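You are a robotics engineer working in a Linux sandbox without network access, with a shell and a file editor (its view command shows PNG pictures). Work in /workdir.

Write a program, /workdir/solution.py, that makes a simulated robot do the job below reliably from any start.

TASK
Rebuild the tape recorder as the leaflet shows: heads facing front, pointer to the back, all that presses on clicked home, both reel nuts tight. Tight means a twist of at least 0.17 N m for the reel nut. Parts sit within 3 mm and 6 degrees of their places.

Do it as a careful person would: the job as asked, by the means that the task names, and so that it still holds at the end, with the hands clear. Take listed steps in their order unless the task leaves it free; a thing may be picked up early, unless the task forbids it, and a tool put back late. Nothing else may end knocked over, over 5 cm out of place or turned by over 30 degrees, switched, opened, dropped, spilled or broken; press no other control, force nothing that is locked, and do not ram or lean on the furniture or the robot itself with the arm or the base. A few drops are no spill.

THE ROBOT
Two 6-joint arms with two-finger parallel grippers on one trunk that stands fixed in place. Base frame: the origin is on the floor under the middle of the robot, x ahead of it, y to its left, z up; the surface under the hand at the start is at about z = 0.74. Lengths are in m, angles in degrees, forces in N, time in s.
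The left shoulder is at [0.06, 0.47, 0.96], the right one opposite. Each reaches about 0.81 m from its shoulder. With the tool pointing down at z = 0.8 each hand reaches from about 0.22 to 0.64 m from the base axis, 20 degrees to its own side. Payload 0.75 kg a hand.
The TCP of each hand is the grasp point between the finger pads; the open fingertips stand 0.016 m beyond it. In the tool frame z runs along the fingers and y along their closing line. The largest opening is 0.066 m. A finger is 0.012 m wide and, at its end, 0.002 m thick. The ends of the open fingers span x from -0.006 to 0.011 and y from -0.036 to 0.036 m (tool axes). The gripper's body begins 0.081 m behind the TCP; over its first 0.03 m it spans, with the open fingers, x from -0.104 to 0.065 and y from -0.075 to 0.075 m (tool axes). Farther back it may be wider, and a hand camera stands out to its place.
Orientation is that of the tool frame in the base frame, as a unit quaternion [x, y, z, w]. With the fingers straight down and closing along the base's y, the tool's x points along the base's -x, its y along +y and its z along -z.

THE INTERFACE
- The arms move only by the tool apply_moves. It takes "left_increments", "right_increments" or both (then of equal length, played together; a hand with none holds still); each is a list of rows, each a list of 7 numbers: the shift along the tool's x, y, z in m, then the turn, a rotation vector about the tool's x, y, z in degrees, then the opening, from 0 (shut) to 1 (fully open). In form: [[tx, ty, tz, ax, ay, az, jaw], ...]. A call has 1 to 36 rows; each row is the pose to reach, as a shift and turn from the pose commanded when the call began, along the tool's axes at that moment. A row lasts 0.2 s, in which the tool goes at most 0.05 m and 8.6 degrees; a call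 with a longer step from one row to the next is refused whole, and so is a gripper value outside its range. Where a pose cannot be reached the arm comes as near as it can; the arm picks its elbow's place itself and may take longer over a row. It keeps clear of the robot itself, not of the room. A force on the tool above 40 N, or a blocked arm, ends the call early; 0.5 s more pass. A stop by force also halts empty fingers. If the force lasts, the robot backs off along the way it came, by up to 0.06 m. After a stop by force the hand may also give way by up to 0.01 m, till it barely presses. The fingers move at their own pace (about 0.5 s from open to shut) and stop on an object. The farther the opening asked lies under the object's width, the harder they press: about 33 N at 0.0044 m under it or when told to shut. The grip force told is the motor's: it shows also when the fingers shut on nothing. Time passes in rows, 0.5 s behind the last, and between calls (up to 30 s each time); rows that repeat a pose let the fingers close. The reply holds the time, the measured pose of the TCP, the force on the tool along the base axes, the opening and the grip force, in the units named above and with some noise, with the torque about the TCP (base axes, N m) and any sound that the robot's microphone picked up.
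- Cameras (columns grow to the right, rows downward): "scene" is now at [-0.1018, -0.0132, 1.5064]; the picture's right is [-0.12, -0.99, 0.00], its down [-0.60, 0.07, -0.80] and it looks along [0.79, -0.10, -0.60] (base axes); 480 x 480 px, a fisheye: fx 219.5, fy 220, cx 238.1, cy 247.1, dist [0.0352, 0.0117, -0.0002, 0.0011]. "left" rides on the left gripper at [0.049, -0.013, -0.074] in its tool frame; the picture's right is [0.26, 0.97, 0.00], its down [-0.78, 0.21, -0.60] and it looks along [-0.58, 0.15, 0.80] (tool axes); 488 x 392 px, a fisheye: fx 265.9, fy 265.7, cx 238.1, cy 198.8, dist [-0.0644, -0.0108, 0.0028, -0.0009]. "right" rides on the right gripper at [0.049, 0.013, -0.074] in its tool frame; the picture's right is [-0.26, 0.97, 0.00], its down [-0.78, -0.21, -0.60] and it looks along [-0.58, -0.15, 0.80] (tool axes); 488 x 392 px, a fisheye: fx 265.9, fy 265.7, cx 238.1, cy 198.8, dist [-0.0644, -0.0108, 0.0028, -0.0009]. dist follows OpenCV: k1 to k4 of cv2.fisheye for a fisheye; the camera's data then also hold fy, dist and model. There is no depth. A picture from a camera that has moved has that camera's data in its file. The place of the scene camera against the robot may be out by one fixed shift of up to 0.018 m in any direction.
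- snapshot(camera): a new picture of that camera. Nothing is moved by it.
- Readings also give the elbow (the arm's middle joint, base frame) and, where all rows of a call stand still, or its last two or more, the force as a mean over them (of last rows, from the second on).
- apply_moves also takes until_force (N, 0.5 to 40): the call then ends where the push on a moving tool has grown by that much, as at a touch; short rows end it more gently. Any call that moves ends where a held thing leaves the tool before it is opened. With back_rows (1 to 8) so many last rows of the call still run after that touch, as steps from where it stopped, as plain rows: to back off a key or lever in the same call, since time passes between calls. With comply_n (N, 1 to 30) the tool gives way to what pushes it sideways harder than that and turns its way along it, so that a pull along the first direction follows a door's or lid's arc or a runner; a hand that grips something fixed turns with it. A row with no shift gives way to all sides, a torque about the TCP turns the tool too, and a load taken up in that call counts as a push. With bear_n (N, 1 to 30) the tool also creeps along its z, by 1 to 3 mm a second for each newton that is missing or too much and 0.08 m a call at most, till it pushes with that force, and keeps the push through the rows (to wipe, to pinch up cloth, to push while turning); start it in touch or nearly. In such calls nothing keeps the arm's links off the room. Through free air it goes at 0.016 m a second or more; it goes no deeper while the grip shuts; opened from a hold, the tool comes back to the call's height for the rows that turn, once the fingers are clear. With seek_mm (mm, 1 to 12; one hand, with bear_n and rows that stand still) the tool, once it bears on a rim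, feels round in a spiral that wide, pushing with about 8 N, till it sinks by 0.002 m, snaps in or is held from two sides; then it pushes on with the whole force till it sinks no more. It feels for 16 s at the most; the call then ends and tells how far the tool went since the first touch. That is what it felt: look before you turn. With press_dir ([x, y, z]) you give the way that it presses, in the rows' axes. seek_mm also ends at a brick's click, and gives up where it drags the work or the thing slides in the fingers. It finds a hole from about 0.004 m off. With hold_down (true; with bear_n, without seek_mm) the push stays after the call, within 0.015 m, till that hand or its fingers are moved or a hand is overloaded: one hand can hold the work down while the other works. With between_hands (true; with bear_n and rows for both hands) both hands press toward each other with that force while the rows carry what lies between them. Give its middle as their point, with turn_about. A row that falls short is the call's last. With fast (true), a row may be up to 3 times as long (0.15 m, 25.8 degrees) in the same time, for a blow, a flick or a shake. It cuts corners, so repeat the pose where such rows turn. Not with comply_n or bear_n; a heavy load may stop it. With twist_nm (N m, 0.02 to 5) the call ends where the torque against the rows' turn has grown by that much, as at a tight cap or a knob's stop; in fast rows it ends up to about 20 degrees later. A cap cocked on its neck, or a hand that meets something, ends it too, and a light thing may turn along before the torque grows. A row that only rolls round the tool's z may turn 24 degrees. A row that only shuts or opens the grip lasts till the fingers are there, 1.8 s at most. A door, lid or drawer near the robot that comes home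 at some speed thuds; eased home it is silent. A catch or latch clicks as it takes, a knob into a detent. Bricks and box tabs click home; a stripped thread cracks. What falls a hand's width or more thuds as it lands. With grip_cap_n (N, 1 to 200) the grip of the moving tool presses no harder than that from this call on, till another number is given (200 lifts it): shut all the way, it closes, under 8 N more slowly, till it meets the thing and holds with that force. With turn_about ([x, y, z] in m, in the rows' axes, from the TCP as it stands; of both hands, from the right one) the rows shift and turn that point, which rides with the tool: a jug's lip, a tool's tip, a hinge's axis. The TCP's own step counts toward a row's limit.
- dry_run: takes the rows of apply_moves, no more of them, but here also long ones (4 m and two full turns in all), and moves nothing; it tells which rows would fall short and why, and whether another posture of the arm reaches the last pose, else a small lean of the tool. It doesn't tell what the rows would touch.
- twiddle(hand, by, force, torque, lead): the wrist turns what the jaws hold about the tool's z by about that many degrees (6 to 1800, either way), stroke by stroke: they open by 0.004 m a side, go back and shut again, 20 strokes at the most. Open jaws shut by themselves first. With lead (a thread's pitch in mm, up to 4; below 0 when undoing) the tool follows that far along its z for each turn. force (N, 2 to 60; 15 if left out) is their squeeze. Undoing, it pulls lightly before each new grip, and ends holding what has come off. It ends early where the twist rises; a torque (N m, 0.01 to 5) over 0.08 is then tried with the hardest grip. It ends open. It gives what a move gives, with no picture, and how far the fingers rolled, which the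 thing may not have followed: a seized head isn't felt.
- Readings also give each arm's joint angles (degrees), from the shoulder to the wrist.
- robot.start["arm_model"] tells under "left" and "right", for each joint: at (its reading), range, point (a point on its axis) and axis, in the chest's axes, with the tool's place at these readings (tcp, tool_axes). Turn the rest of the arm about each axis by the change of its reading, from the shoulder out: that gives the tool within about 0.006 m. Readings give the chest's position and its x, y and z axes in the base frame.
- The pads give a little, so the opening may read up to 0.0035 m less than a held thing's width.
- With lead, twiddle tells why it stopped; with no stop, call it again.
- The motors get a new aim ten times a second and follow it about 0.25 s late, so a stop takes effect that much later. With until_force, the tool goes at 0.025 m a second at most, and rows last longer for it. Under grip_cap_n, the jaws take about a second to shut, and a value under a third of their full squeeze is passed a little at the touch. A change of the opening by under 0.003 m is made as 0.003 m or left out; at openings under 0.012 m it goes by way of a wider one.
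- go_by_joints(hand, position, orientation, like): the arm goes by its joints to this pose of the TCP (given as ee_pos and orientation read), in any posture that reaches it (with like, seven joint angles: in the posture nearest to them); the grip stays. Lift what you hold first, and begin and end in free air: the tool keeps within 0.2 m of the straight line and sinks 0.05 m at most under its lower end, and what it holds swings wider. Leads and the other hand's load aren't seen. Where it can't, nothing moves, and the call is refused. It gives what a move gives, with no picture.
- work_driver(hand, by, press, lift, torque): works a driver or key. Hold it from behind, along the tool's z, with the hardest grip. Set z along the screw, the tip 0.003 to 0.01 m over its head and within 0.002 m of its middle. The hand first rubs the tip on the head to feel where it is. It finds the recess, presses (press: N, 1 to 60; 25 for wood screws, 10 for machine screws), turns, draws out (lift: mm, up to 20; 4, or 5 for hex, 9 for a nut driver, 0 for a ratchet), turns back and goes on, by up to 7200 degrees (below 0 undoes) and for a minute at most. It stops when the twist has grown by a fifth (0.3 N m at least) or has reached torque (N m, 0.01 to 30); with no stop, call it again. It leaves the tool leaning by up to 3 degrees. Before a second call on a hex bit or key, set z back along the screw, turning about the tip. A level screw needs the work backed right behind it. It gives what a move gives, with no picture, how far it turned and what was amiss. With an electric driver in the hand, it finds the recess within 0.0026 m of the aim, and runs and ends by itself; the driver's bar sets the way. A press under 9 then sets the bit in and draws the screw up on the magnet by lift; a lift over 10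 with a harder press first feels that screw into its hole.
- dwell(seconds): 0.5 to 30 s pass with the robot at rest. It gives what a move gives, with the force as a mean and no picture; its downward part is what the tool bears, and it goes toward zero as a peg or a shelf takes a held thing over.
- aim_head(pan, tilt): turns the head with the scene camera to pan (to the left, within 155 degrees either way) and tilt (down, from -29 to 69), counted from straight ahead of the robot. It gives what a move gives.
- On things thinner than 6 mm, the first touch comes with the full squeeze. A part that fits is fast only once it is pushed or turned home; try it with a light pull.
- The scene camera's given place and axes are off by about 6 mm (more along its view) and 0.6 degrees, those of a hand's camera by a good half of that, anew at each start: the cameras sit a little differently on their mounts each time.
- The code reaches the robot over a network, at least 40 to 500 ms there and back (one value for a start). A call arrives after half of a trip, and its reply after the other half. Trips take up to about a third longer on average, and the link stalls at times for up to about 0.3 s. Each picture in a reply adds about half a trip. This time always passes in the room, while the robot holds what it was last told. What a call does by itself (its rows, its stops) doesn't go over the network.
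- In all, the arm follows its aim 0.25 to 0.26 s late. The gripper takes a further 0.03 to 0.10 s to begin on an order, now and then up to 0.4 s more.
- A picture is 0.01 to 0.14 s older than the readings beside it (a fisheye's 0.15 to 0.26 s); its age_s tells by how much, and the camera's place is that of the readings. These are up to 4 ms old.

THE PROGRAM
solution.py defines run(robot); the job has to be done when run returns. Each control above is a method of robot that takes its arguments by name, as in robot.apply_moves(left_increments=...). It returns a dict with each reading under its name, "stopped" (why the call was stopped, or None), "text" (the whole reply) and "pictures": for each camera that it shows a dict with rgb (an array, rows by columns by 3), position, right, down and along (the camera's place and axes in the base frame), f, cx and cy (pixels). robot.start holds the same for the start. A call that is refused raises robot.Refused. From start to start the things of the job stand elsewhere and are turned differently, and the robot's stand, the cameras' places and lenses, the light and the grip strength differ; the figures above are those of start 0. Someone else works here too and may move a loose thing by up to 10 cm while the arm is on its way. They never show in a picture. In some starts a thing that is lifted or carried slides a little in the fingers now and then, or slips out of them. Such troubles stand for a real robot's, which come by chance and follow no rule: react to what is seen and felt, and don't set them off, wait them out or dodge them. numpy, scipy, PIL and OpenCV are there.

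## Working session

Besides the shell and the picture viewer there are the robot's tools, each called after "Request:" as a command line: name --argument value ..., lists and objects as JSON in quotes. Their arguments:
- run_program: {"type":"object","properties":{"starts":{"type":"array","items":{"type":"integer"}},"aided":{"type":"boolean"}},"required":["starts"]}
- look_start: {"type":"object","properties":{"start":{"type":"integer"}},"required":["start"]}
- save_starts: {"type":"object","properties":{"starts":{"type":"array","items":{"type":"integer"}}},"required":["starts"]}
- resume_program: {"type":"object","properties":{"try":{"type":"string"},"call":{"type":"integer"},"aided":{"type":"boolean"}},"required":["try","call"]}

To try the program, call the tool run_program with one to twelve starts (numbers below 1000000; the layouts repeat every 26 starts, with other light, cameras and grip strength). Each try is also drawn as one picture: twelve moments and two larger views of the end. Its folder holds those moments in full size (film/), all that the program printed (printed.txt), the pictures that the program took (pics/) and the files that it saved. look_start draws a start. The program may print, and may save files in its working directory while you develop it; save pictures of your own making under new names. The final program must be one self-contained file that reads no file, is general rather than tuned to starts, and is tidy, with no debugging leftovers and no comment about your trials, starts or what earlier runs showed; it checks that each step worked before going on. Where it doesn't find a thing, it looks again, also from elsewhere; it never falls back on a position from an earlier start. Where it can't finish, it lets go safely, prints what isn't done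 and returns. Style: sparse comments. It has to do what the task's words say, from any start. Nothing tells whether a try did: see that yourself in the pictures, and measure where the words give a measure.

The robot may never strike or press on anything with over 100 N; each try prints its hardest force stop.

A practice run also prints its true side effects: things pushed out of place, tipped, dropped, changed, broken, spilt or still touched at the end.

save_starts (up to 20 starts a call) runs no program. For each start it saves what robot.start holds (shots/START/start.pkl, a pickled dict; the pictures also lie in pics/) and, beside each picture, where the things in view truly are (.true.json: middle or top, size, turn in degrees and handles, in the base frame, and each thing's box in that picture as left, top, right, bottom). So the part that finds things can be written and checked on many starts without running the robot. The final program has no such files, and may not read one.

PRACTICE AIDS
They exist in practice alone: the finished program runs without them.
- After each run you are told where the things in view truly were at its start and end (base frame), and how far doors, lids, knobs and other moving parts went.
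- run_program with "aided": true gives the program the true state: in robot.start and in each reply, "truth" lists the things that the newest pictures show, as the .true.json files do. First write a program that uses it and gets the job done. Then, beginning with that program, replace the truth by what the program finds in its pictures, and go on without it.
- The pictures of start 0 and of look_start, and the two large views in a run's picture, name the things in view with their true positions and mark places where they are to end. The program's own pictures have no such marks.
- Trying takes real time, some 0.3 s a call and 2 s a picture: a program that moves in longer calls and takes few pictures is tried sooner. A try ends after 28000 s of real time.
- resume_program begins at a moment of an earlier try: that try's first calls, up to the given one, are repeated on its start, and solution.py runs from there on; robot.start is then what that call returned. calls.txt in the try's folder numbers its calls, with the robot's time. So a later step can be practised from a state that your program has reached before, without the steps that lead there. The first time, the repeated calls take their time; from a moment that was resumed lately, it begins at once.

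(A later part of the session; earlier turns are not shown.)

Request:
run_program --starts '[260,261,264,265,269,272]' --aided true

```text
start 260: the program ran to its end; ended at 340 s after 144 calls; force stops 0; side effects: none; picture: runs/019_start260/film.png
truly, at the start (base frame, m): guide roller middle [0.326, 0.126, 0.758], turned 139.0 degrees; guide roller middle [0.378, -0.23, 0.758], turned 173.0 degrees; rubber pinch roller middle [0.386, -0.134, 0.758], turned -13.0 degrees; reel platform middle [0.603, 0.327, 0.757], turned -5.0 degrees; reel platform middle [0.305, -0.246, 0.757], turned -42.0 degrees; red tape reel middle [0.543, 0.443, 0.765], turned -110.0 degrees; empty silver reel middle [0.543, -0.193, 0.765], turned -70.0 degrees; black erase head middle [0.447, 0.417, 0.759], turned 32.0 degrees; red record head middle [0.422, 0.377, 0.766], turned -90.0 degrees; blue play head middle [0.422, 0.453, 0.766], turned -90.0 degrees; head cover middle [0.291, 0.285, 0.758], turned -101.0 degrees; roller cap middle [0.527, -0.061, 0.756], turned 76.0 degrees; roller cap middle [0.311, 0.014, 0.756], turned -33.0 degrees; roller cap middle [0.448, -0.236, 0.756], turned -58.0 degrees; speed knob middle [0.264, 0.064, 0.751], turned 87.0 degrees; reel nut middle [0.332, -0.095, 0.758], turned -90.0 degrees
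truly, at the end (base frame, m): guide roller middle [0.326, 0.126, 0.758], turned 139.0 degrees; guide roller middle [0.378, -0.23, 0.758], turned 173.0 degrees; rubber pinch roller middle [0.386, -0.134, 0.758], turned -13.0 degrees; reel platform middle [0.603, 0.327, 0.757], turned -5.0 degrees; reel platform middle [0.529, 0.057, 0.827], turned -132.0 degrees; red tape reel middle [0.543, 0.443, 0.765], turned -110.0 degrees; empty silver reel middle [0.543, -0.193, 0.765], turned -70.0 degrees; head cover middle [0.291, 0.285, 0.758], turned -101.0 degrees; roller cap middle [0.527, -0.061, 0.756], turned 76.0 degrees; roller cap middle [0.311, 0.014, 0.756], turned -33.0 degrees; roller cap middle [0.47, -0.215, 0.756], turned -67.0 degrees; speed knob middle [0.264, 0.064, 0.751], turned 87.0 degrees; reel nut middle [0.332, -0.095, 0.758], turned -90.0 degrees; reel nut middle [0.332, -0.157, 0.758], turned -90.0 degrees; tape recorder deck middle [0.477, 0.125, 0.803], turned -90.0 degrees; teal job board middle [0.447, 0.125, 0.753], turned -90.0 degrees
real 1136 cpu 260 calls 144 rss 415

start 261: the program ran to its end; ended at 464 s after 224 calls; force stops 0; side effects: none; picture: runs/019_start261/film.png
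truly, at the start (base frame, m): guide roller middle [0.418, -0.202, 0.758], turned 85.0 degrees; rubber pinch roller middle [0.268, -0.194, 0.753], turned 154.0 degrees; reel platform middle [0.552, 0.179, 0.757], turned -90.0 degrees; reel platform middle [0.373, -0.366, 0.757], turned -55.0 degrees; red tape reel middle [0.543, 0.293, 0.765], turned -110.0 degrees; empty silver reel middle [0.543, -0.343, 0.765], turned -70.0 degrees; black erase head middle [0.422, 0.265, 0.766], turned -90.0 degrees; red record head middle [0.422, 0.227, 0.766], turned -90.0 degrees; blue play head middle [0.397, 0.307, 0.759], turned 25.0 degrees; head cover middle [0.287, 0.219, 0.758], turned -88.0 degrees; roller cap middle [0.33, 0.003, 0.756], turned -62.0 degrees; roller cap middle [0.278, -0.253, 0.756], turned 12.0 degrees; roller cap middle [0.281, -0.073, 0.756], turned -29.0 degrees; speed knob middle [0.253, 0.094, 0.751], turned 50.0 degrees; reel nut middle [0.332, -0.245, 0.758], turned -90.0 degrees; reel nut middle [0.339, -0.298, 0.758], turned -139.0 degrees
truly, at the end (base frame, m): guide roller middle [0.608, -0.214, 0.758], turned -19.0 degrees; guide roller middle [0.418, -0.202, 0.758], turned 85.0 degrees; rubber pinch roller middle [0.268, -0.194, 0.753], turned 154.0 degrees; reel platform middle [0.552, 0.179, 0.757], turned -90.0 degrees; reel platform middle [0.529, 0.043, 0.827], turned -144.0 degrees; red tape reel middle [0.543, 0.293, 0.765], turned -110.0 degrees; empty silver reel middle [0.543, -0.343, 0.765], turned -70.0 degrees; head cover middle [0.287, 0.219, 0.758], turned -88.0 degrees; roller cap middle [0.278, -0.253, 0.756], turned 12.0 degrees; roller cap middle [0.281, -0.073, 0.756], turned -29.0 degrees; reel nut middle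 [0.332, -0.245, 0.758], turned -90.0 degrees; reel nut middle [0.339, -0.298, 0.758], turned -139.0 degrees
real 1220 cpu 282 calls 224 rss 412

start 264: the program ran to its end; ended at 328 s after 143 calls; force stops 0; side effects: none; picture: runs/019_start264/film.png
truly, at the start (base frame, m): guide roller middle [0.348, 0.002, 0.758], turned 20.0 degrees; guide roller middle [0.427, -0.387, 0.758], turned -171.0 degrees; rubber pinch roller middle [0.319, -0.384, 0.754], turned -84.0 degrees; reel platform middle [0.596, 0.166, 0.757], turned 19.0 degrees; reel platform middle [0.602, -0.229, 0.757], turned -90.0 degrees; red tape reel middle [0.593, 0.293, 0.765], turned -110.0 degrees; empty silver reel middle [0.593, -0.343, 0.765], turned -70.0 degrees; black erase head middle [0.472, 0.265, 0.766], turned -90.0 degrees; red record head middle [0.472, 0.227, 0.766], turned -90.0 degrees; blue play head middle [0.472, 0.303, 0.766], turned -90.0 degrees; head cover middle [0.377, 0.194, 0.758], turned -18.0 degrees; roller cap middle [0.345, -0.193, 0.756], turned -20.0 degrees; roller cap middle [0.307, -0.09, 0.745], turned -47.0 degrees; roller cap middle [0.482, -0.344, 0.756], turned -72.0 degrees; speed knob middle [0.306, 0.252, 0.751], turned 85.0 degrees; reel nut middle [0.382, -0.245, 0.758], turned -90.0 degrees
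truly, at the end (base frame, m): guide roller middle [0.348, 0.002, 0.758], turned 20.0 degrees; guide roller middle [0.427, -0.387, 0.758], turned -171.0 degrees; rubber pinch roller middle [0.319, -0.383, 0.754], turned -86.0 degrees; reel platform middle [0.579, -0.093, 0.827], turned 125.0 degrees; reel platform middle [0.602, -0.229, 0.757], turned -90.0 degrees; red tape reel middle [0.593, 0.293, 0.765], turned -110.0 degrees; empty silver reel middle [0.593, -0.343, 0.765], turned -70.0 degrees; black erase head middle [0.472, 0.265, 0.766], turned -90.0 degrees; red record head middle [0.472, 0.227, 0.766], turned -90.0 degrees; blue play head middle [0.472, 0.303, 0.766], turned -90.0 degrees; head cover middle [0.377, 0.194, 0.758], turned -18.0 degrees; roller cap middle [0.345, -0.193, 0.756], turned -20.0 degrees; roller cap middle [0.307, -0.09, 0.745], turned -47.0 degrees; speed knob middle [0.306, 0.252, 0.751], turned 85.0 degrees; reel nut middle [0.382, -0.245, 0.758], turned -90.0 degrees; reel nut middle [0.382, -0.307, 0.758], turned -90.0 degrees
real 920 cpu 193 calls 143 rss 412

start 265: the program ran to its end; ended at 308 s after 138 calls; force stops 0; side effects: none; picture: runs/019_start265/film.png
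truly, at the start (base frame, m): guide roller middle [0.307, -0.059, 0.747], turned 20.0 degrees; guide roller middle [0.344, -0.425, 0.758], turned 35.0 degrees; rubber pinch roller middle [0.315, -0.175, 0.752], turned 113.0 degrees; reel platform middle [0.626, 0.117, 0.757], turned 171.0 degrees; red tape reel middle [0.592, 0.243, 0.765], turned -110.0 degrees; empty silver reel middle [0.593, -0.393, 0.765], turned -70.0 degrees; black erase head middle [0.472, 0.215, 0.766], turned -90.0 degrees; red record head middle [0.472, 0.177, 0.766], turned -90.0 degrees; blue play head middle [0.472, 0.253, 0.766], turned -90.0 degrees; head cover middle [0.37, 0.262, 0.758], turned -98.0 degrees; roller cap middle [0.357, -0.041, 0.756], turned 46.0 degrees; roller cap middle [0.383, -0.079, 0.756], turned 130.0 degrees; roller cap middle [0.492, -0.385, 0.756], turned -70.0 degrees; speed knob middle [0.376, 0.079, 0.76], turned 137.0 degrees; reel nut middle [0.369, -0.284, 0.758], turned -70.0 degrees; reel nut middle [0.382, -0.357, 0.758], turned -90.0 degrees
truly, at the end (base frame, m): guide roller middle [0.307, -0.059, 0.747], turned 20.0 degrees; guide roller middle [0.344, -0.425, 0.758], turned 35.0 degrees; rubber pinch roller middle [0.315, -0.175, 0.752], turned 113.0 degrees; reel platform middle [0.579, -0.007, 0.827], turned -96.0 degrees; red tape reel middle [0.592, 0.243, 0.765], turned -110.0 degrees; empty silver reel middle [0.593, -0.393, 0.765], turned -70.0 degrees; black erase head middle [0.472, 0.215, 0.766], turned -90.0 degrees; red record head middle [0.472, 0.177, 0.766], turned -90.0 degrees; blue play head middle [0.472, 0.253, 0.766], turned -90.0 degrees; head cover middle [0.37, 0.262, 0.758], turned -98.0 degrees; roller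 cap middle [0.357, -0.041, 0.756], turned 46.0 degrees; roller cap middle [0.383, -0.079, 0.756], turned 130.0 degrees; roller cap middle [0.492, -0.385, 0.756], turned -70.0 degrees; speed knob middle [0.376, 0.079, 0.76], turned 137.0 degrees; reel nut middle [0.369, -0.284, 0.758], turned -70.0 degrees; reel nut middle [0.382, -0.357, 0.758], turned -90.0 degrees
real 949 cpu 220 calls 138 rss 413

start 269: the program ran to its end; ended at 320 s after 131 calls; force stops 0; side effects: none; picture: runs/019_start269/film.png
truly, at the start (base frame, m): guide roller middle [0.389, -0.116, 0.758], turned 110.0 degrees; guide roller middle [0.66, -0.098, 0.758], turned -22.0 degrees; rubber pinch roller middle [0.351, -0.02, 0.758], turned -154.0 degrees; reel platform middle [0.323, 0.18, 0.756], turned -114.0 degrees; reel platform middle [0.602, -0.129, 0.757], turned -90.0 degrees; red tape reel middle [0.593, 0.393, 0.765], turned -110.0 degrees; empty silver reel middle [0.593, -0.243, 0.765], turned -70.0 degrees; black erase head middle [0.472, 0.365, 0.766], turned -90.0 degrees; red record head middle [0.472, 0.327, 0.766], turned -90.0 degrees; blue play head middle [0.472, 0.403, 0.766], turned -90.0 degrees; head cover middle [0.353, 0.397, 0.758], turned 77.0 degrees; roller cap middle [0.306, 0.019, 0.745], turned -125.0 degrees; roller cap middle [0.365, 0.115, 0.756], turned -80.0 degrees; roller cap middle [0.469, -0.278, 0.756], turned -59.0 degrees; speed knob middle [0.691, 0.225, 0.749], turned 176.0 degrees; reel nut middle [0.371, -0.162, 0.758], turned 120.0 degrees
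truly, at the end (base frame, m): guide roller middle [0.389, -0.116, 0.758], turned 110.0 degrees; rubber pinch roller middle [0.351, -0.02, 0.758], turned -154.0 degrees; reel platform middle [0.579, 0.007, 0.827], turned 19.0 degrees; reel platform middle [0.602, -0.129, 0.757], turned -90.0 degrees; red tape reel middle [0.593, 0.393, 0.765], turned -110.0 degrees; empty silver reel middle [0.593, -0.243, 0.765], turned -70.0 degrees; head cover middle [0.353, 0.397, 0.758], turned 77.0 degrees; roller cap middle [0.469, -0.278, 0.756], turned -59.0 degrees; reel nut middle [0.371, -0.162, 0.758], turned 120.0 degrees; reel nut middle [0.382, -0.207, 0.758], turned -90.0 degrees
real 1014 cpu 239 calls 131 rss 415

start 272: the program ran to its end; ended at 387 s after 151 calls; force stops 0; side effects: none; picture: runs/019_start272/film.png
truly, at the start (base frame, m): guide roller middle [0.344, -0.081, 0.758], turned 79.0 degrees; guide roller middle [0.447, -0.315, 0.758], turned -55.0 degrees; rubber pinch roller middle [0.318, -0.278, 0.753], turned -116.0 degrees; reel platform middle [0.47, 0.341, 0.752], turned -57.0 degrees; reel platform middle [0.333, -0.417, 0.757], turned 0.0 degrees; red tape reel middle [0.593, 0.243, 0.765], turned -110.0 degrees; empty silver reel middle [0.593, -0.393, 0.765], turned -70.0 degrees; black erase head middle [0.472, 0.215, 0.766], turned -90.0 degrees; red record head middle [0.472, 0.177, 0.766], turned -90.0 degrees; blue play head middle [0.456, 0.276, 0.759], turned -78.0 degrees; head cover middle [0.362, 0.162, 0.758], turned -23.0 degrees; roller cap middle [0.428, -0.402, 0.756], turned -78.0 degrees; roller cap middle [0.305, -0.222, 0.745], turned 9.0 degrees; speed knob middle [0.692,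 0.249, 0.749], turned -78.0 degrees; reel nut middle [0.382, -0.295, 0.758], turned -90.0 degrees; reel nut middle [0.387, -0.368, 0.758], turned 112.0 degrees
truly, at the end (base frame, m): guide roller middle [0.344, -0.081, 0.758], turned 79.0 degrees; guide roller middle [0.447, -0.315, 0.758], turned -55.0 degrees; rubber pinch roller middle [0.318, -0.278, 0.753], turned -116.0 degrees; reel platform middle [0.47, 0.341, 0.752], turned -57.0 degrees; reel platform middle [0.579, -0.007, 0.827], turned 133.0 degrees; red tape reel middle [0.593, 0.243, 0.765], turned -110.0 degrees; empty silver reel middle [0.593, -0.393, 0.765], turned -70.0 degrees; head cover middle [0.362, 0.162, 0.758], turned -23.0 degrees; roller cap middle [0.428, -0.402, 0.756], turned -78.0 degrees; roller cap middle [0.658, -0.301, 0.756], turned -5.0 degrees; roller cap middle [0.305, -0.222, 0.745], turned 9.0 degrees; reel nut middle [0.382, -0.295, 0.758], turned -90.0 degrees; reel nut middle [0.387, -0.368, 0.758], turned 112.0 degrees
real 1026 cpu 248 calls 151 rss 415
```

```bash
cd /workdir; for s in 260 261 264 265 269 272; do echo "--- $s"; grep -v -E "look |travel miss|peck|refit" runs/019_start$s/out.txt | grep -v -E "found .*(roller|cap|head|nut|reel|knob|cover)" | cut -c1-170 | head -42; done
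```

```text
--- 260
      found 12806 lead 12806 platform at [126.  202.8   6.2] yaw 0 tilt 0 TRUE off [ 0.5 -0.8 -0.5] yaw 85 tilt 0
      found 14300 lead 14300 platform at [-170.3 -370.5    6.2] yaw 1 tilt 0 TRUE off [-1.2 -0.5 -0.5] yaw 48 tilt 0
      found 17040 lead 17040 platform at [-172.1 -370.6    6.2] yaw -0 tilt 0 TRUE off [ 0.6 -0.4 -0.5] yaw 48 tilt 0
   plan platform cost 10.5 right rest w 52 [-172 -371    6] hd -25 lean -45 -> [ -60 -310   26] hd -60 lean +45 
      sighted 0.83 [ 0.3 -1.   0.3  0.   0.   0. ] platform at [-171.8 -371.6    6.4] yaw -0 tilt 0 TRUE off [ 0.3  0.6 -0.7] yaw 48 tilt 0
47 t135 r at the grasp [-0.2 -0.2  1.2] F [-5. -3.  4.] open 63.1 
58 t153 r set down [0.6 0.4 1.4] F [-3. -1.  7.] open 52.9 
      found 6867 lead 6867 platform at [ -58.9 -310.9   26.1] yaw -104 tilt 90 TRUE off [ 0.4  0.9 -0.4] yaw -60 tilt 90
   plan platform cost 5.6 right SEAT w 52 [ -59 -311   26] hd -59 lean -49 -> [-150 -340    6] hd -75 lean +40 
      sighted 0.69 [-0.8  0.2  0.  -0.  -0.   0.2] platform at [ -59.7 -310.6   26.2] yaw -58 tilt 90 TRUE off [ 1.2  0.6 -0.5] yaw -60 tilt 90
72 t187 r at the grasp [-0.9 -0.5  0.6] F [-7. -3.  4.] open 62.9 
81 t202 r set down [1.5 0.8 1.3] F [-1. -3. 11.] open 52.9 
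      found 13905 lead 13905 platform at [-149.1 -340.1    6.5] yaw -177 tilt 179 TRUE off [-0.4  1.1 -0.8] yaw -147 tilt 180
===== FLIPPED
   plan platform cost 8.3 right rest w 52 [-149 -340    6] hd 117 lean -44 -> [ -60 -310   26] hd -59 lean +45 
      sighted 0.68 [-1.2  0.8  0.7 -0.  -0.  -0. ] platform at [-150.3 -339.3    7.2] yaw -177 tilt 179 TRUE off [ 0.8  0.3 -1.5] yaw -147 tilt 180
97 t240 r at the grasp [-0.1  1.   1.9] F [-1. -1.  6.] open 62.7 
108 t260 r set down [0.7 0.7 1.4] F [-3. -2.  7.] open 52.4 
      gone cap [ -28.1 -360.5    5. ]
      found 7967 lead 3022 platform at [ -56.3 -308.6   26.1] yaw 37 tilt 90 TRUE off [ 0.8  0.6 -0.4] yaw 121 tilt 90
   plan platform cost 3.4 right SEAT w 52 [ -56 -309   26] hd -58 lean -45 -> [ 52 -68  76] hd 59 lean +45 
      sighted 0.75 [-0.2  0.2  0.1 -0.  -0.  -0.2] platform at [ -56.5 -308.4   26.3] yaw -57 tilt 90 TRUE off [ 1.   0.4 -0.6] yaw 121 tilt 90
120 t293 r at the grasp [ 1.2 -0.5 -0.5] F [-7. -2.  3.] open 63.1 
      over platform at [ 51.7 -67.  123.9] yaw 60 tilt 0 TRUE off [ 0.8 -0.  -0.2] yaw -42 tilt 0
132 t317 r down [ 1.8  2.6 17.9] F [-5. -7. 14.] open 53.0 
133 t319 r wiggle [ 0.7  1.1 13.4] F [1. 3. 3.] open 53.0 
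134 t321 r wiggle [0.5 1.2 9. ] F [-6. -4.  2.] open 53.0 
135 t323 r wiggle [0.6 1.  6.9] F [-7. -7.  4.] open 53.0 
136 t325 r wiggle [0.4 1.2 5.9] F [-5. -6.  3.] open 53.0 
137 t327 r wiggle [ 0.7  1.3 -0.8] F [-2. -3.  5.] open 53.0 
      on post [71.6 70.  15.8  4.1  4.2  3. ] [-0.9 -1.   0.6 -0.5 -0.1  0. ] platform at [ 51.3 -69.   76.3] yaw 60 tilt 0 TRUE off [ 1.2  1.  -0.6] yaw -42 tilt 0
143 t333 r MOUNTED platform clicked False F [ 1.  1. -5.] open 66.0 
END t 57.2
--- 261
      found 13522 lead 13522 platform at [ 75.3 204.    6.2] yaw -2 tilt 0 TRUE off [ 0.2  0.  -0.5] yaw 0 tilt 0
      found 13763 lead 13763 platform at [-104.2 -339.7    6.2] yaw -1 tilt 0 TRUE off [ 0.7 -1.3 -0.5] yaw 35 tilt 0
      found 18974 lead 18974 platform at [-103.6 -341.5    6.2] yaw -2 tilt 0 TRUE off [ 0.1  0.5 -0.5] yaw 35 tilt 0
   plan platform cost 10.5 right rest w 52 [-104 -341    7] hd -34 lean -44 -> [ -70 -280   26] hd -60 lean +45 
      sighted 0.79 [-0.6 -0.1  0.2  0.   0.  -0. ] platform at [-104.2 -341.6    6.3] yaw -2 tilt 0 TRUE off [ 0.7  0.6 -0.6] yaw 35 tilt 0
49 t128 r at the grasp [ 0.1 -0.1  0.1] F [-7. -0.  4.] open 62.9 
58 t143 r set down [-0.8 -1.6  1.5] F [-8. -6. 13.] open 52.4 
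      found 7722 lead 7722 platform at [ -68.3 -281.2   26.1] yaw -34 tilt 90 TRUE off [ 0.8  1.2 -0.4] yaw -60 tilt 90
   plan platform cost 5.5 right SEAT w 52 [ -68 -281   26] hd 120 lean +44 -> [-120 -330    6] hd -45 lean -45 
      sighted 0.66 [ 0.6 -0.   1.3 -0.  -0.   0.8] platform at [ -67.8 -281.2   27.4] yaw -59 tilt 90 TRUE off [ 0.3  1.2 -1.7] yaw -60 tilt 90
70 t173 r at the grasp [ 0.9 -0.6  0.2] F [-5.  0.  3.] open 65.6 
78 t187 r set down [-0.9 -0.1  0.9] F [-6. -2.  6.] open 53.0 
      found 14050 lead 800 platform at [-121.7 -329.8    6.2] yaw 1 tilt 0 TRUE off [ 0.2  0.8 -0.5] yaw 58 tilt 180
   plan platform cost 10.5 right rest w 52 [-122 -330    6] hd -38 lean -45 -> [ -70 -280   26] hd -60 lean +45 
      sighted 0.46 [ 0.6 -0.1  1.6  0.   0.   0. ] platform at [-121.1 -329.9    7.7] yaw 1 tilt 0 TRUE off [-0.4  0.9 -2. ] yaw 58 tilt 180
90 t212 r at the grasp [-0.9 -0.7  0.3] F [-6. -1.  4.] open 62.9 
99 t226 r set down [ 0.8 -0.4  1.6] F [-3. -1.  9.] open 52.7 
      found 7879 lead 3420 platform at [ -66.1 -281.2   26.1] yaw -179 tilt 90 TRUE off [ 0.6  0.2 -0.4] yaw 121 tilt 90
   plan platform cost 5.6 right SEAT w 52 [ -66 -281   26] hd -59 lean +44 -> [-120 -330    6] hd -45 lean -45 
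      sighted 0.70 [-0.4  1.6  1.2  0.   0.  -0.3] platform at [ -66.5 -279.6   27.3] yaw 124 tilt 90 TRUE off [ 1.  -1.4 -1.6] yaw 121 tilt 90
112 t256 r at the grasp [-0.2  0.3 -0.3] F [ 1.  1. -0.] open 65.6 
121 t270 r set down [-0.5 -0.2  0.9] F [-7. -0.  7.] open 53.0 
      found 14492 lead 1319 platform at [-121.4 -329.9    6.2] yaw 2 tilt 0 TRUE off [-0.1  0.9 -0.5] yaw 58 tilt 180
   plan platform cost 10.5 right rest w 52 [-121 -330    6] hd -41 lean -45 -> [ -70 -280   26] hd -60 lean +45 
      sighted 0.46 [ 0.5 -0.   1.6  0.   0.   0. ] platform at [-120.9 -329.9    7.7] yaw 2 tilt 0 TRUE off [-0.6  0.9 -2. ] yaw 58 tilt 180
133 t295 r at the grasp [-0.4 -0.2 -0.8] F [-6. -1.  4.] open 62.9 
142 t310 r set down [0.6 0.1 1.6] F [-6. -5. 10.] open 53.0 
      found 7914 lead 3354 platform at [ -67.5 -281.7   26.1] yaw -178 tilt 90 TRUE off [ 1.   0.7 -0.4] yaw 120 tilt 90
   plan platform cost 5.6 right SEAT w 52 [ -67 -282   26] hd -59 lean +44 -> [-120 -330    6] hd -45 lean -45 
      sighted 0.72 [-0.5  1.4  1.1  0.   0.   0.1] platform at [ -68.  -280.4   27.2] yaw 125 tilt 90 TRUE off [ 1.5 -0.6 -1.5] yaw 120 tilt 90
156 t341 r at the grasp [ 0.4 -0.5 -0.1] F [-4. -4.  3.] open 62.9 
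164 t354 r set down [-0.9  0.8  0.8] F [-4. -1.  5.] open 53.0 
      found 12940 lead 12940 platform at [-122.  -329.1    6.2] yaw -178 tilt 180 TRUE off [ 0.5  1.1 -0.5] yaw 58 tilt 180
===== FLIPPED
   plan platform cost 8.0 right rest w 52 [-122 -329    6] hd -44 lean -45 -> [ -70 -280   26] hd -59 lean +45 
      sighted 0.76 [ 0.3  0.1  0.7  0.   0.  -0. ] platform at [-121.7 -328.9    6.8] yaw -178 tilt 180 TRUE off [ 0.2  0.9 -1.1] yaw 58 tilt 180
178 t380 r at the grasp [-1.1  0.3  0.2] F [-6. -1.  4.] open 63.2 
188 t395 r set down [0.8 0.7 1.2] F [-7. -3. 14.] open 53.0 
      found 8056 lead 3696 platform at [ -69.8 -280.9   26.1] yaw 48 tilt 90 TRUE off [ 0.3  0.9 -0.4] yaw 120 tilt 90
   plan platform cost 3.0 right SEAT w 52 [ -70 -281   26] hd -59 lean -50 -> [52 68 76] hd 59 lean +40 
      sighted 0.75 [-0.3  0.5  0.2 -0.  -0.  -0. ] platform at [ -70.1 -280.4   26.4] yaw -61 tilt 90 TRUE off [ 0.6  0.4 -0.7] yaw 120 tilt 90
200 t424 r at the grasp [ 0.2 -0.2 -0.8] F [-6. -0.  4.] open 62.9 
--- 264
      found 13153 lead 13153 platform at [  75.6 -204.2    6.2] yaw 2 tilt 0 TRUE off [-0.1  0.2 -0.5] yaw 0 tilt 0
      found 12485 lead 12485 platform at [ 69.1 192.1   6.2] yaw 2 tilt 0 TRUE off [ 0.4 -1.1 -0.5] yaw 109 tilt 0
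      found 18528 lead 18528 platform at [ 69.1 191.7   6.2] yaw 1 tilt 0 TRUE off [ 0.4 -0.7 -0.5] yaw 109 tilt 0
   plan platform cost 10.6 left rest w 52 [ 69 192   7] hd -57 lean +35 -> [-130  280   26] hd 59 lean -55 
      sighted 0.74 [0.1 0.6 0.2 0.  0.  0. ] platform at [ 69.2 192.4   6.4] yaw 1 tilt 0 TRUE off [ 0.3 -1.4 -0.7] yaw 109 tilt 0
48 t133 l at the grasp [-0.  -0.2 -1.4] F [-9.  4.  4.] open 63.0 
58 t150 l set down [0.8 0.2 3.1] F [-6.  4. 13.] open 52.0 
      found 7911 lead 3335 platform at [-134.9  283.1   26.1] yaw 149 tilt 90 TRUE off [ 0.4 -0.1 -0.4] yaw -121 tilt 90
   plan platform cost 5.5 left SEAT w 52 [-135  283   26] hd -121 lean -45 -> [-160  -40    6] hd -14 lean +45 
      sighted 0.66 [ 0.1 -0.2 -0.1 -0.   0.   0.7] platform at [-134.9  282.9   26.1] yaw -100 tilt 90 TRUE off [ 0.4  0.1 -0.4] yaw -121 tilt 90
70 t185 l at the grasp [ 0.3 -1.1  0.7] F [-5.  5.  3.] open 63.0 
78 t199 l set down [-0.3  0.5 -0.5] F [-0.  0.  2.] open 53.0 
      found 12956 lead 12956 platform at [-162.6  -38.3    6.2] yaw -179 tilt 180 TRUE off [ 1.1  0.3 -0.5] yaw 11 tilt 180
===== FLIPPED
   plan platform cost 7.9 right rest w 52 [-163  -38    6] hd -25 lean +40 -> [-150 -340   26] hd -60 lean -49 
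      sighted 0.66 [-0.6  0.4  0.2 -0.  -0.   0. ] platform at [-163.2  -37.9    6.4] yaw -179 tilt 180 TRUE off [ 1.7 -0.1 -0.7] yaw 11 tilt 180
93 t234 r at the grasp [ 0.3  0.2 -0.1] F [-3. -7.  4.] open 63.0 
104 t251 r set down [0.3 0.4 1.3] F [-3. -2. 10.] open 52.0 
      found 6737 lead 6737 platform at [-145.8 -336.5   26.1] yaw -96 tilt 90 TRUE off [ 0.3  0.5 -0.4] yaw -60 tilt 90
   plan platform cost 3.1 right SEAT w 52 [-146 -336   26] hd 119 lean -50 -> [ 52 -68  76] hd 59 lean +40 
      sighted 0.69 [ 0.5 -0.1  0.4  0.   0.   0.1] platform at [-145.4 -336.6   26.5] yaw 119 tilt 90 TRUE off [-0.1  0.6 -0.8] yaw -60 tilt 90
119 t288 r at the grasp [ 1.1  1.4 -0.6] F [ 3.  3. -4.] open 63.0 
      over platform at [ 56.  -68.6 125.4] yaw 61 tilt 2 TRUE off [0.5 0.6 0.3] yaw -145 tilt 1
130 t308 r down [ 1.3  2.1 18.1] F [-15.  -9.  16.] open 53.0 
131 t309 r wiggle [ 0.2  1.7 14.3] F [1. 2. 3.] open 53.0 
132 t311 r wiggle [ 0.2  1.4 10.5] F [0. 2. 4.] open 53.0 
133 t313 r wiggle [0.2 1.5 9.7] F [-0. -0.  6.] open 53.0 
134 t315 r wiggle [0.1 1.5 9.5] F [-2. -1.  6.] open 53.0 
135 t316 r wiggle [-0.   1.6  9.1] F [-1. -0.  8.] open 53.0 
136 t318 r wiggle [0.3 1.4 3.1] F [-2. -2.  7.] open 53.0 
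      on post [ 70.6  69.7  40.  -90.2   2.7   7.5] [-0.9 -1.5  1.1 -0.9  0.2 -0. ] platform at [ 51.3 -69.4  76.8] yaw 60 tilt 1 TRUE off [ 1.2  1.4 -1.1] yaw -145 tilt 
142 t323 r MOUNTED platform clicked False F [ 5.  2. -4.] open 66.0 
END t 211.8
--- 265
      found 14787 lead 14787 platform at [ 99.1 192.4   6.2] yaw -0 tilt 0 TRUE off [ 0.4 -0.4 -0.5] yaw -99 tilt 0
      found 14095 lead 14095 platform at [165.1 -65.3   1.9] yaw 0 tilt 10 TRUE off [-65.6 257.3   3.8] yaw -99 tilt 0
      found 17128 lead 17128 platform at [ 99.1 192.7   6.2] yaw 4 tilt 0 TRUE off [ 0.4 -0.7 -0.5] yaw -99 tilt 0
   plan platform cost 10.7 left rest w 52 [ 99 193   6] hd -38 lean +35 -> [-120  240   26] hd -150 lean -55 
      sighted 0.69 [ 0.2  2.2  0.1  0.   0.  -0. ] platform at [ 99.3 194.9   6.3] yaw 4 tilt 0 TRUE off [ 0.2 -2.9 -0.6] yaw -99 tilt 0
48 t134 l at the grasp [-0.8  0.5 -0.3] F [-0. -1.  4.] open 63.0 
59 t152 l set down [ 0.6 -1.2  1. ] F [-3.  5.  5.] open 52.4 
      found 8111 lead 2768 platform at [-119.9  239.8   26.1] yaw 127 tilt 90 TRUE off [ 0.4  0.2 -0.4] yaw -150 tilt 90
   plan platform cost 5.6 left SEAT w 52 [-120  240   26] hd -150 lean +45 -> [-130  220    6] hd -150 lean -45 
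      sighted 0.59 [ 0.1  0.4  1.2  0.  -0.   0.3] platform at [-119.8  240.2   27.4] yaw 31 tilt 90 TRUE off [ 0.3 -0.2 -1.7] yaw -150 tilt 90
73 t181 l at the grasp [-0.9 -0.  -0.1] F [-7.  4.  3.] open 63.0 
84 t197 l set down [ 0.9 -1.4  1.4] F [-1. -2.  7.] open 53.0 
      gone blue head [-52.8 327.5  20.6]
      found 13965 lead 13965 platform at [-128.   216.9    6.2] yaw -179 tilt 180 TRUE off [ 1.5  0.1 -0.5] yaw -99 tilt 180
===== FLIPPED
   plan platform cost 8.8 right rest w 52 [-128  217    6] hd 34 lean +45 -> [-110 -330   26] hd 120 lean -45 
      sighted 0.64 [-0.4 -0.6  0.6  0.  -0.   0. ] platform at [-128.4  216.3    6.7] yaw -179 tilt 180 TRUE off [ 1.9  0.7 -1. ] yaw -99 tilt 180
97 t234 r at the grasp [ 0.9 -0.   1.2] F [ -4. -10.   5.] open 63.0 
106 t250 r set down [1.4 1.2 1. ] F [-4. -3.  3.] open 52.8 
      found 6674 lead 2098 platform at [-107.6 -327.    26.1] yaw -141 tilt 90 TRUE off [ 1.1  1.  -0.4] yaw -60 tilt 90
   plan platform cost 3.1 right SEAT w 52 [-107 -327   26] hd -59 lean -49 -> [52 68 76] hd 45 lean +40 
      sighted 0.76 [-0.   0.2  0.1 -0.  -0.   0.1] platform at [-107.6 -326.8   26.3] yaw -64 tilt 90 TRUE off [ 1.1  0.8 -0.6] yaw -60 tilt 90
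121 t280 r at the grasp [-1.   0.3 -0.5] F [ 0.  1. -4.] open 62.8 
      over platform at [ 48.7  71.1 126.6] yaw 45 tilt 2 TRUE off [-0.2 -0.1  0.1] yaw -6 tilt 1
131 t297 r down [ 0.  -0.1 -0.1] F [-3. -3.  3.] open 53.0 
      on post [70.6 69.3  9.6  4.6  6.5  4.8] [-2.  -1.3  1.5 -1.   0.4 -0. ] platform at [50.2 66.8 77.2] yaw 45 tilt 1 TRUE off [ 2.3  1.2 -1.5] yaw -6 tilt 0
137 t303 r MOUNTED platform clicked False F [11.  9. -2.] open 66.0 
END t 225.2
--- 269
      found 15994 lead 15994 platform at [  75.5 -204.4    6.2] yaw 4 tilt 0 TRUE off [-0.   0.4 -0.5] yaw 0 tilt 0
      found 14447 lead 14447 platform at [-202.8  104.7    5.4] yaw 8 tilt 21 TRUE off [-0.7  0.3 -0.7] yaw -24 tilt 23
      found 14817 lead 3242 platform at [-203.7  104.9    6. ] yaw 11 tilt 23 TRUE off [ 0.2  0.1 -1.3] yaw -24 tilt 23
   plan platform cost 10.1 left rest w 52 [-204  105    6] hd 172 lean +12 -> [-110  310   26] hd 90 lean -55 
      sighted 0.67 [ 0.9  1.2  0.8  2.4 -0.6  0. ] platform at [-202.8  105.9    6.8] yaw 10 tilt 23 TRUE off [-0.7 -0.9 -2.1] yaw -24 tilt 23
48 t140 l at the grasp [-0.2 -0.   0.3] F [ 0. -2.  2.] open 63.2 
58 t163 l set down [ 2.5 -0.5  2. ] F [-2.  1.  9.] open 52.3 
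      gone blue head [-53. 328.  20.]
      found 6847 lead 2628 platform at [-111.7  311.5   26.1] yaw 2 tilt 90 TRUE off [ 0.2 -0.5 -0.4] yaw -90 tilt 90
   plan platform cost 5.7 left SEAT w 52 [-112  312   26] hd 89 lean +45 -> [-130  220    6] hd -150 lean -45 
      sighted 0.68 [ 0.5 -0.4  1.3 -0.  -0.   1.9] platform at [-111.5  311.1   27.4] yaw -88 tilt 90 TRUE off [-0.  -0.1 -1.7] yaw -90 tilt 90
70 t192 l at the grasp [ 0.2 -0.2 -0.1] F [-1.  2.  3.] open 63.2 
79 t209 l set down [ 2.2 -1.8  2.5] F [-5.  2. 15.] open 53.0 
      found 12826 lead 12826 platform at [-129.6  219.8    6.2] yaw 179 tilt 180 TRUE off [ 0.1 -0.8 -0.5] yaw 56 tilt 180
===== FLIPPED
   plan platform cost 8.2 left rest w 52 [-130  220    6] hd -144 lean -44 -> [-110  310   26] hd 59 lean +45 
      sighted 0.84 [-0.3 -0.2  0.4  0.  -0.  -0. ] platform at [-129.9  219.6    6.6] yaw 179 tilt 180 TRUE off [ 0.4 -0.6 -0.9] yaw 56 tilt 180
92 t242 l at the grasp [ 0.7 -0.6  1.1] F [-4.  5.  8.] open 63.2 
100 t257 l set down [ 0.5 -0.2  0.7] F [-5.  2.  5.] open 52.6 
      gone blue head [-52.4 328.6  18.3]
      found 6342 lead 3312 platform at [-110.7  312.8   26.1] yaw 144 tilt 90 TRUE off [ 0.2  0.2 -0.4] yaw -120 tilt 90
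   plan platform cost 3.0 left SEAT w 52 [-111  313   26] hd 59 lean -49 -> [ 52 -68  76] hd -45 lean +40 
      sighted 0.76 [ 0.2 -0.2  0.1  0.  -0.   0.3] platform at [-110.5  312.6   26.3] yaw 61 tilt 90 TRUE off [ 0.   0.4 -0.6] yaw -120 tilt 90
112 t288 l at the grasp [-0.2  0.8  1.1] F [-6. -1.  3.] open 65.5 
      over platform at [ 52.3 -70.2 125.8] yaw -45 tilt 1 TRUE off [ 0.2  0.2 -0.1] yaw 109 tilt 0
123 t306 l down [1.  0.7 4.4] F [ 3. -3.  4.] open 53.0 
124 t308 l wiggle [1.  0.8 2.3] F [ 2. -2.  3.] open 53.0 
      on post [76.1 74.3 20.1  6.3  6.   4.9] [-1.9  1.3  1.4  0.8  0.2 -0. ] platform at [ 50.3 -66.8  77.2] yaw -45 tilt 1 TRUE off [ 2.2 -1.2 -1.5] yaw 109 tilt 0
130 t314 l MOUNTED platform clicked False F [ 0.  0. -4.] open 65.9 
END t 320.1
--- 272
      found 13489 lead 13489 platform at [-56.  415.    1.4] yaw -3 tilt 11 TRUE off [-0.5  1.  -0.7] yaw 33 tilt 12
      found 10845 lead 10845 platform at [-191.8 -341.9    6.2] yaw -1 tilt 0 TRUE off [-1.7 -0.1 -0.5] yaw 90 tilt 0
      found 13602 lead 13602 platform at [-193.4 -342.7    6.2] yaw -5 tilt 0 TRUE off [-0.1  0.7 -0.5] yaw 90 tilt 0
   plan platform cost 10.5 right rest w 52 [-193 -343    6] hd -31 lean -44 -> [ -60 -290   26] hd -60 lean +45 
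      sighted 0.78 [-0.6  0.6  0.7  0.   0.   0. ] platform at [-194.  -342.     6.9] yaw -5 tilt 0 TRUE off [ 0.5  0.  -1.2] yaw 90 tilt 0
47 t141 r at the grasp [-0.8 -0.1  0.6] F [-6.  1.  3.] open 63.0 
58 t159 r set down [ 0.8 -0.4  2.6] F [-8. -4. 12.] open 52.6 
      found 7717 lead 7717 platform at [ -55.9 -290.3   26.1] yaw -92 tilt 90 TRUE off [ 0.4  0.3 -0.4] yaw 120 tilt 90
   plan platform cost 5.5 right SEAT w 52 [ -56 -290   26] hd -59 lean -49 -> [-160  160    6] hd 30 lean +40 
      sighted 0.66 [-0.1  1.2 -0.  -0.  -0.   0.7] platform at [ -56.  -289.1   26.1] yaw -58 tilt 90 TRUE off [ 0.5 -0.9 -0.4] yaw 120 tilt 90
70 t188 r at the grasp [0.5 0.4 0.9] F [-9.  0.  3.] open 63.0 
79 t206 r set down [-0.3  1.7  1.3] F [-0.  0.  3.] open 52.9 
      found 13927 lead 13927 platform at [-164.6  159.     6.2] yaw 177 tilt 180 TRUE off [-0.9  0.  -0.5] yaw -98 tilt 180
===== FLIPPED
   plan platform cost 8.2 right rest w 52 [-165  159    6] hd 31 lean +44 -> [-150 -350   26] hd 89 lean -45 
      sighted 0.46 [-2.4 -1.8 -0.3 -0.   0.   0. ] platform at [-166.9  157.2    5.9] yaw 177 tilt 180 TRUE off [ 1.4  1.8 -0.2] yaw -98 tilt 180
94 t251 r at the grasp [-0.3 -0.3 -0.5] F [-4. -8.  4.] open 63.0 
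95 t252 r shut F [-3. -8.  4.] open 0.0 
Trying again: the fingers did not get hold of the platform.
      found 13994 lead 13994 platform at [-142.4  171.8    6.2] yaw -180 tilt 180 TRUE off [-0.1  0.2 -0.5] yaw -65 tilt 180
      found 13388 lead 13388 platform at [-142.7  172.1    8. ] yaw -178 tilt 176 TRUE off [ 0.2 -0.1 -2.3] yaw -65 tilt 180
   plan platform cost 8.2 left rest w 52 [-143  172    8] hd 31 lean +42 -> [-120  320   26] hd -150 lean -45 
      sighted 0.70 [-2.4 -2.   0.3  3.6 -0.9 -0. ] platform at [-144.9  170.5    8.3] yaw -178 tilt 180 TRUE off [ 2.4  1.5 -2.6] yaw -65 tilt 180
113 t311 l at the grasp [ 0.4 -0.1  0.7] F [-3.  7.  4.] open 63.0 
121 t327 l set down [ 1.8 -0.2  1. ] F [-2.  4.  6.] open 52.6 
      found 5203 lead 2758 platform at [-118.8  316.7   26.1] yaw 166 tilt 90 TRUE off [ 0.3  0.3 -0.4] yaw 30 tilt 90
   plan platform cost 3.7 left SEAT w 52 [-119  317   26] hd 30 lean -45 -> [52 68 76] hd -59 lean +45 
      sighted 0.79 [-0.   0.4  0.2  0.  -0.  -0.2] platform at [-118.9  317.1   26.3] yaw 31 tilt 90 TRUE off [ 0.4 -0.1 -0.6] yaw 30 tilt 90
133 t356 l at the grasp [-1.   0.   0.1] F [-8.  2.  3.] open 65.5 
      over platform at [ 54.   65.6 125.7] yaw -60 tilt 1 TRUE off [0.5 0.4 0. ] yaw -137 tilt 1
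144 t375 l down [ 1.   0.  -0.7] F [-1. -0.  3.] open 52.9 
      on post [75.7 74.1 13.  12.6  1.7  5. ] [-0.7  1.   0.9  0.6  1.  -0. ] platform at [51.6 68.9 76.6] yaw -60 tilt 1 TRUE off [ 0.9 -0.9 -0.9] yaw -137 tilt 0
150 t381 l MOUNTED platform clicked False F [-0.  1. -4.] open 66.1 
END t 386.8
```

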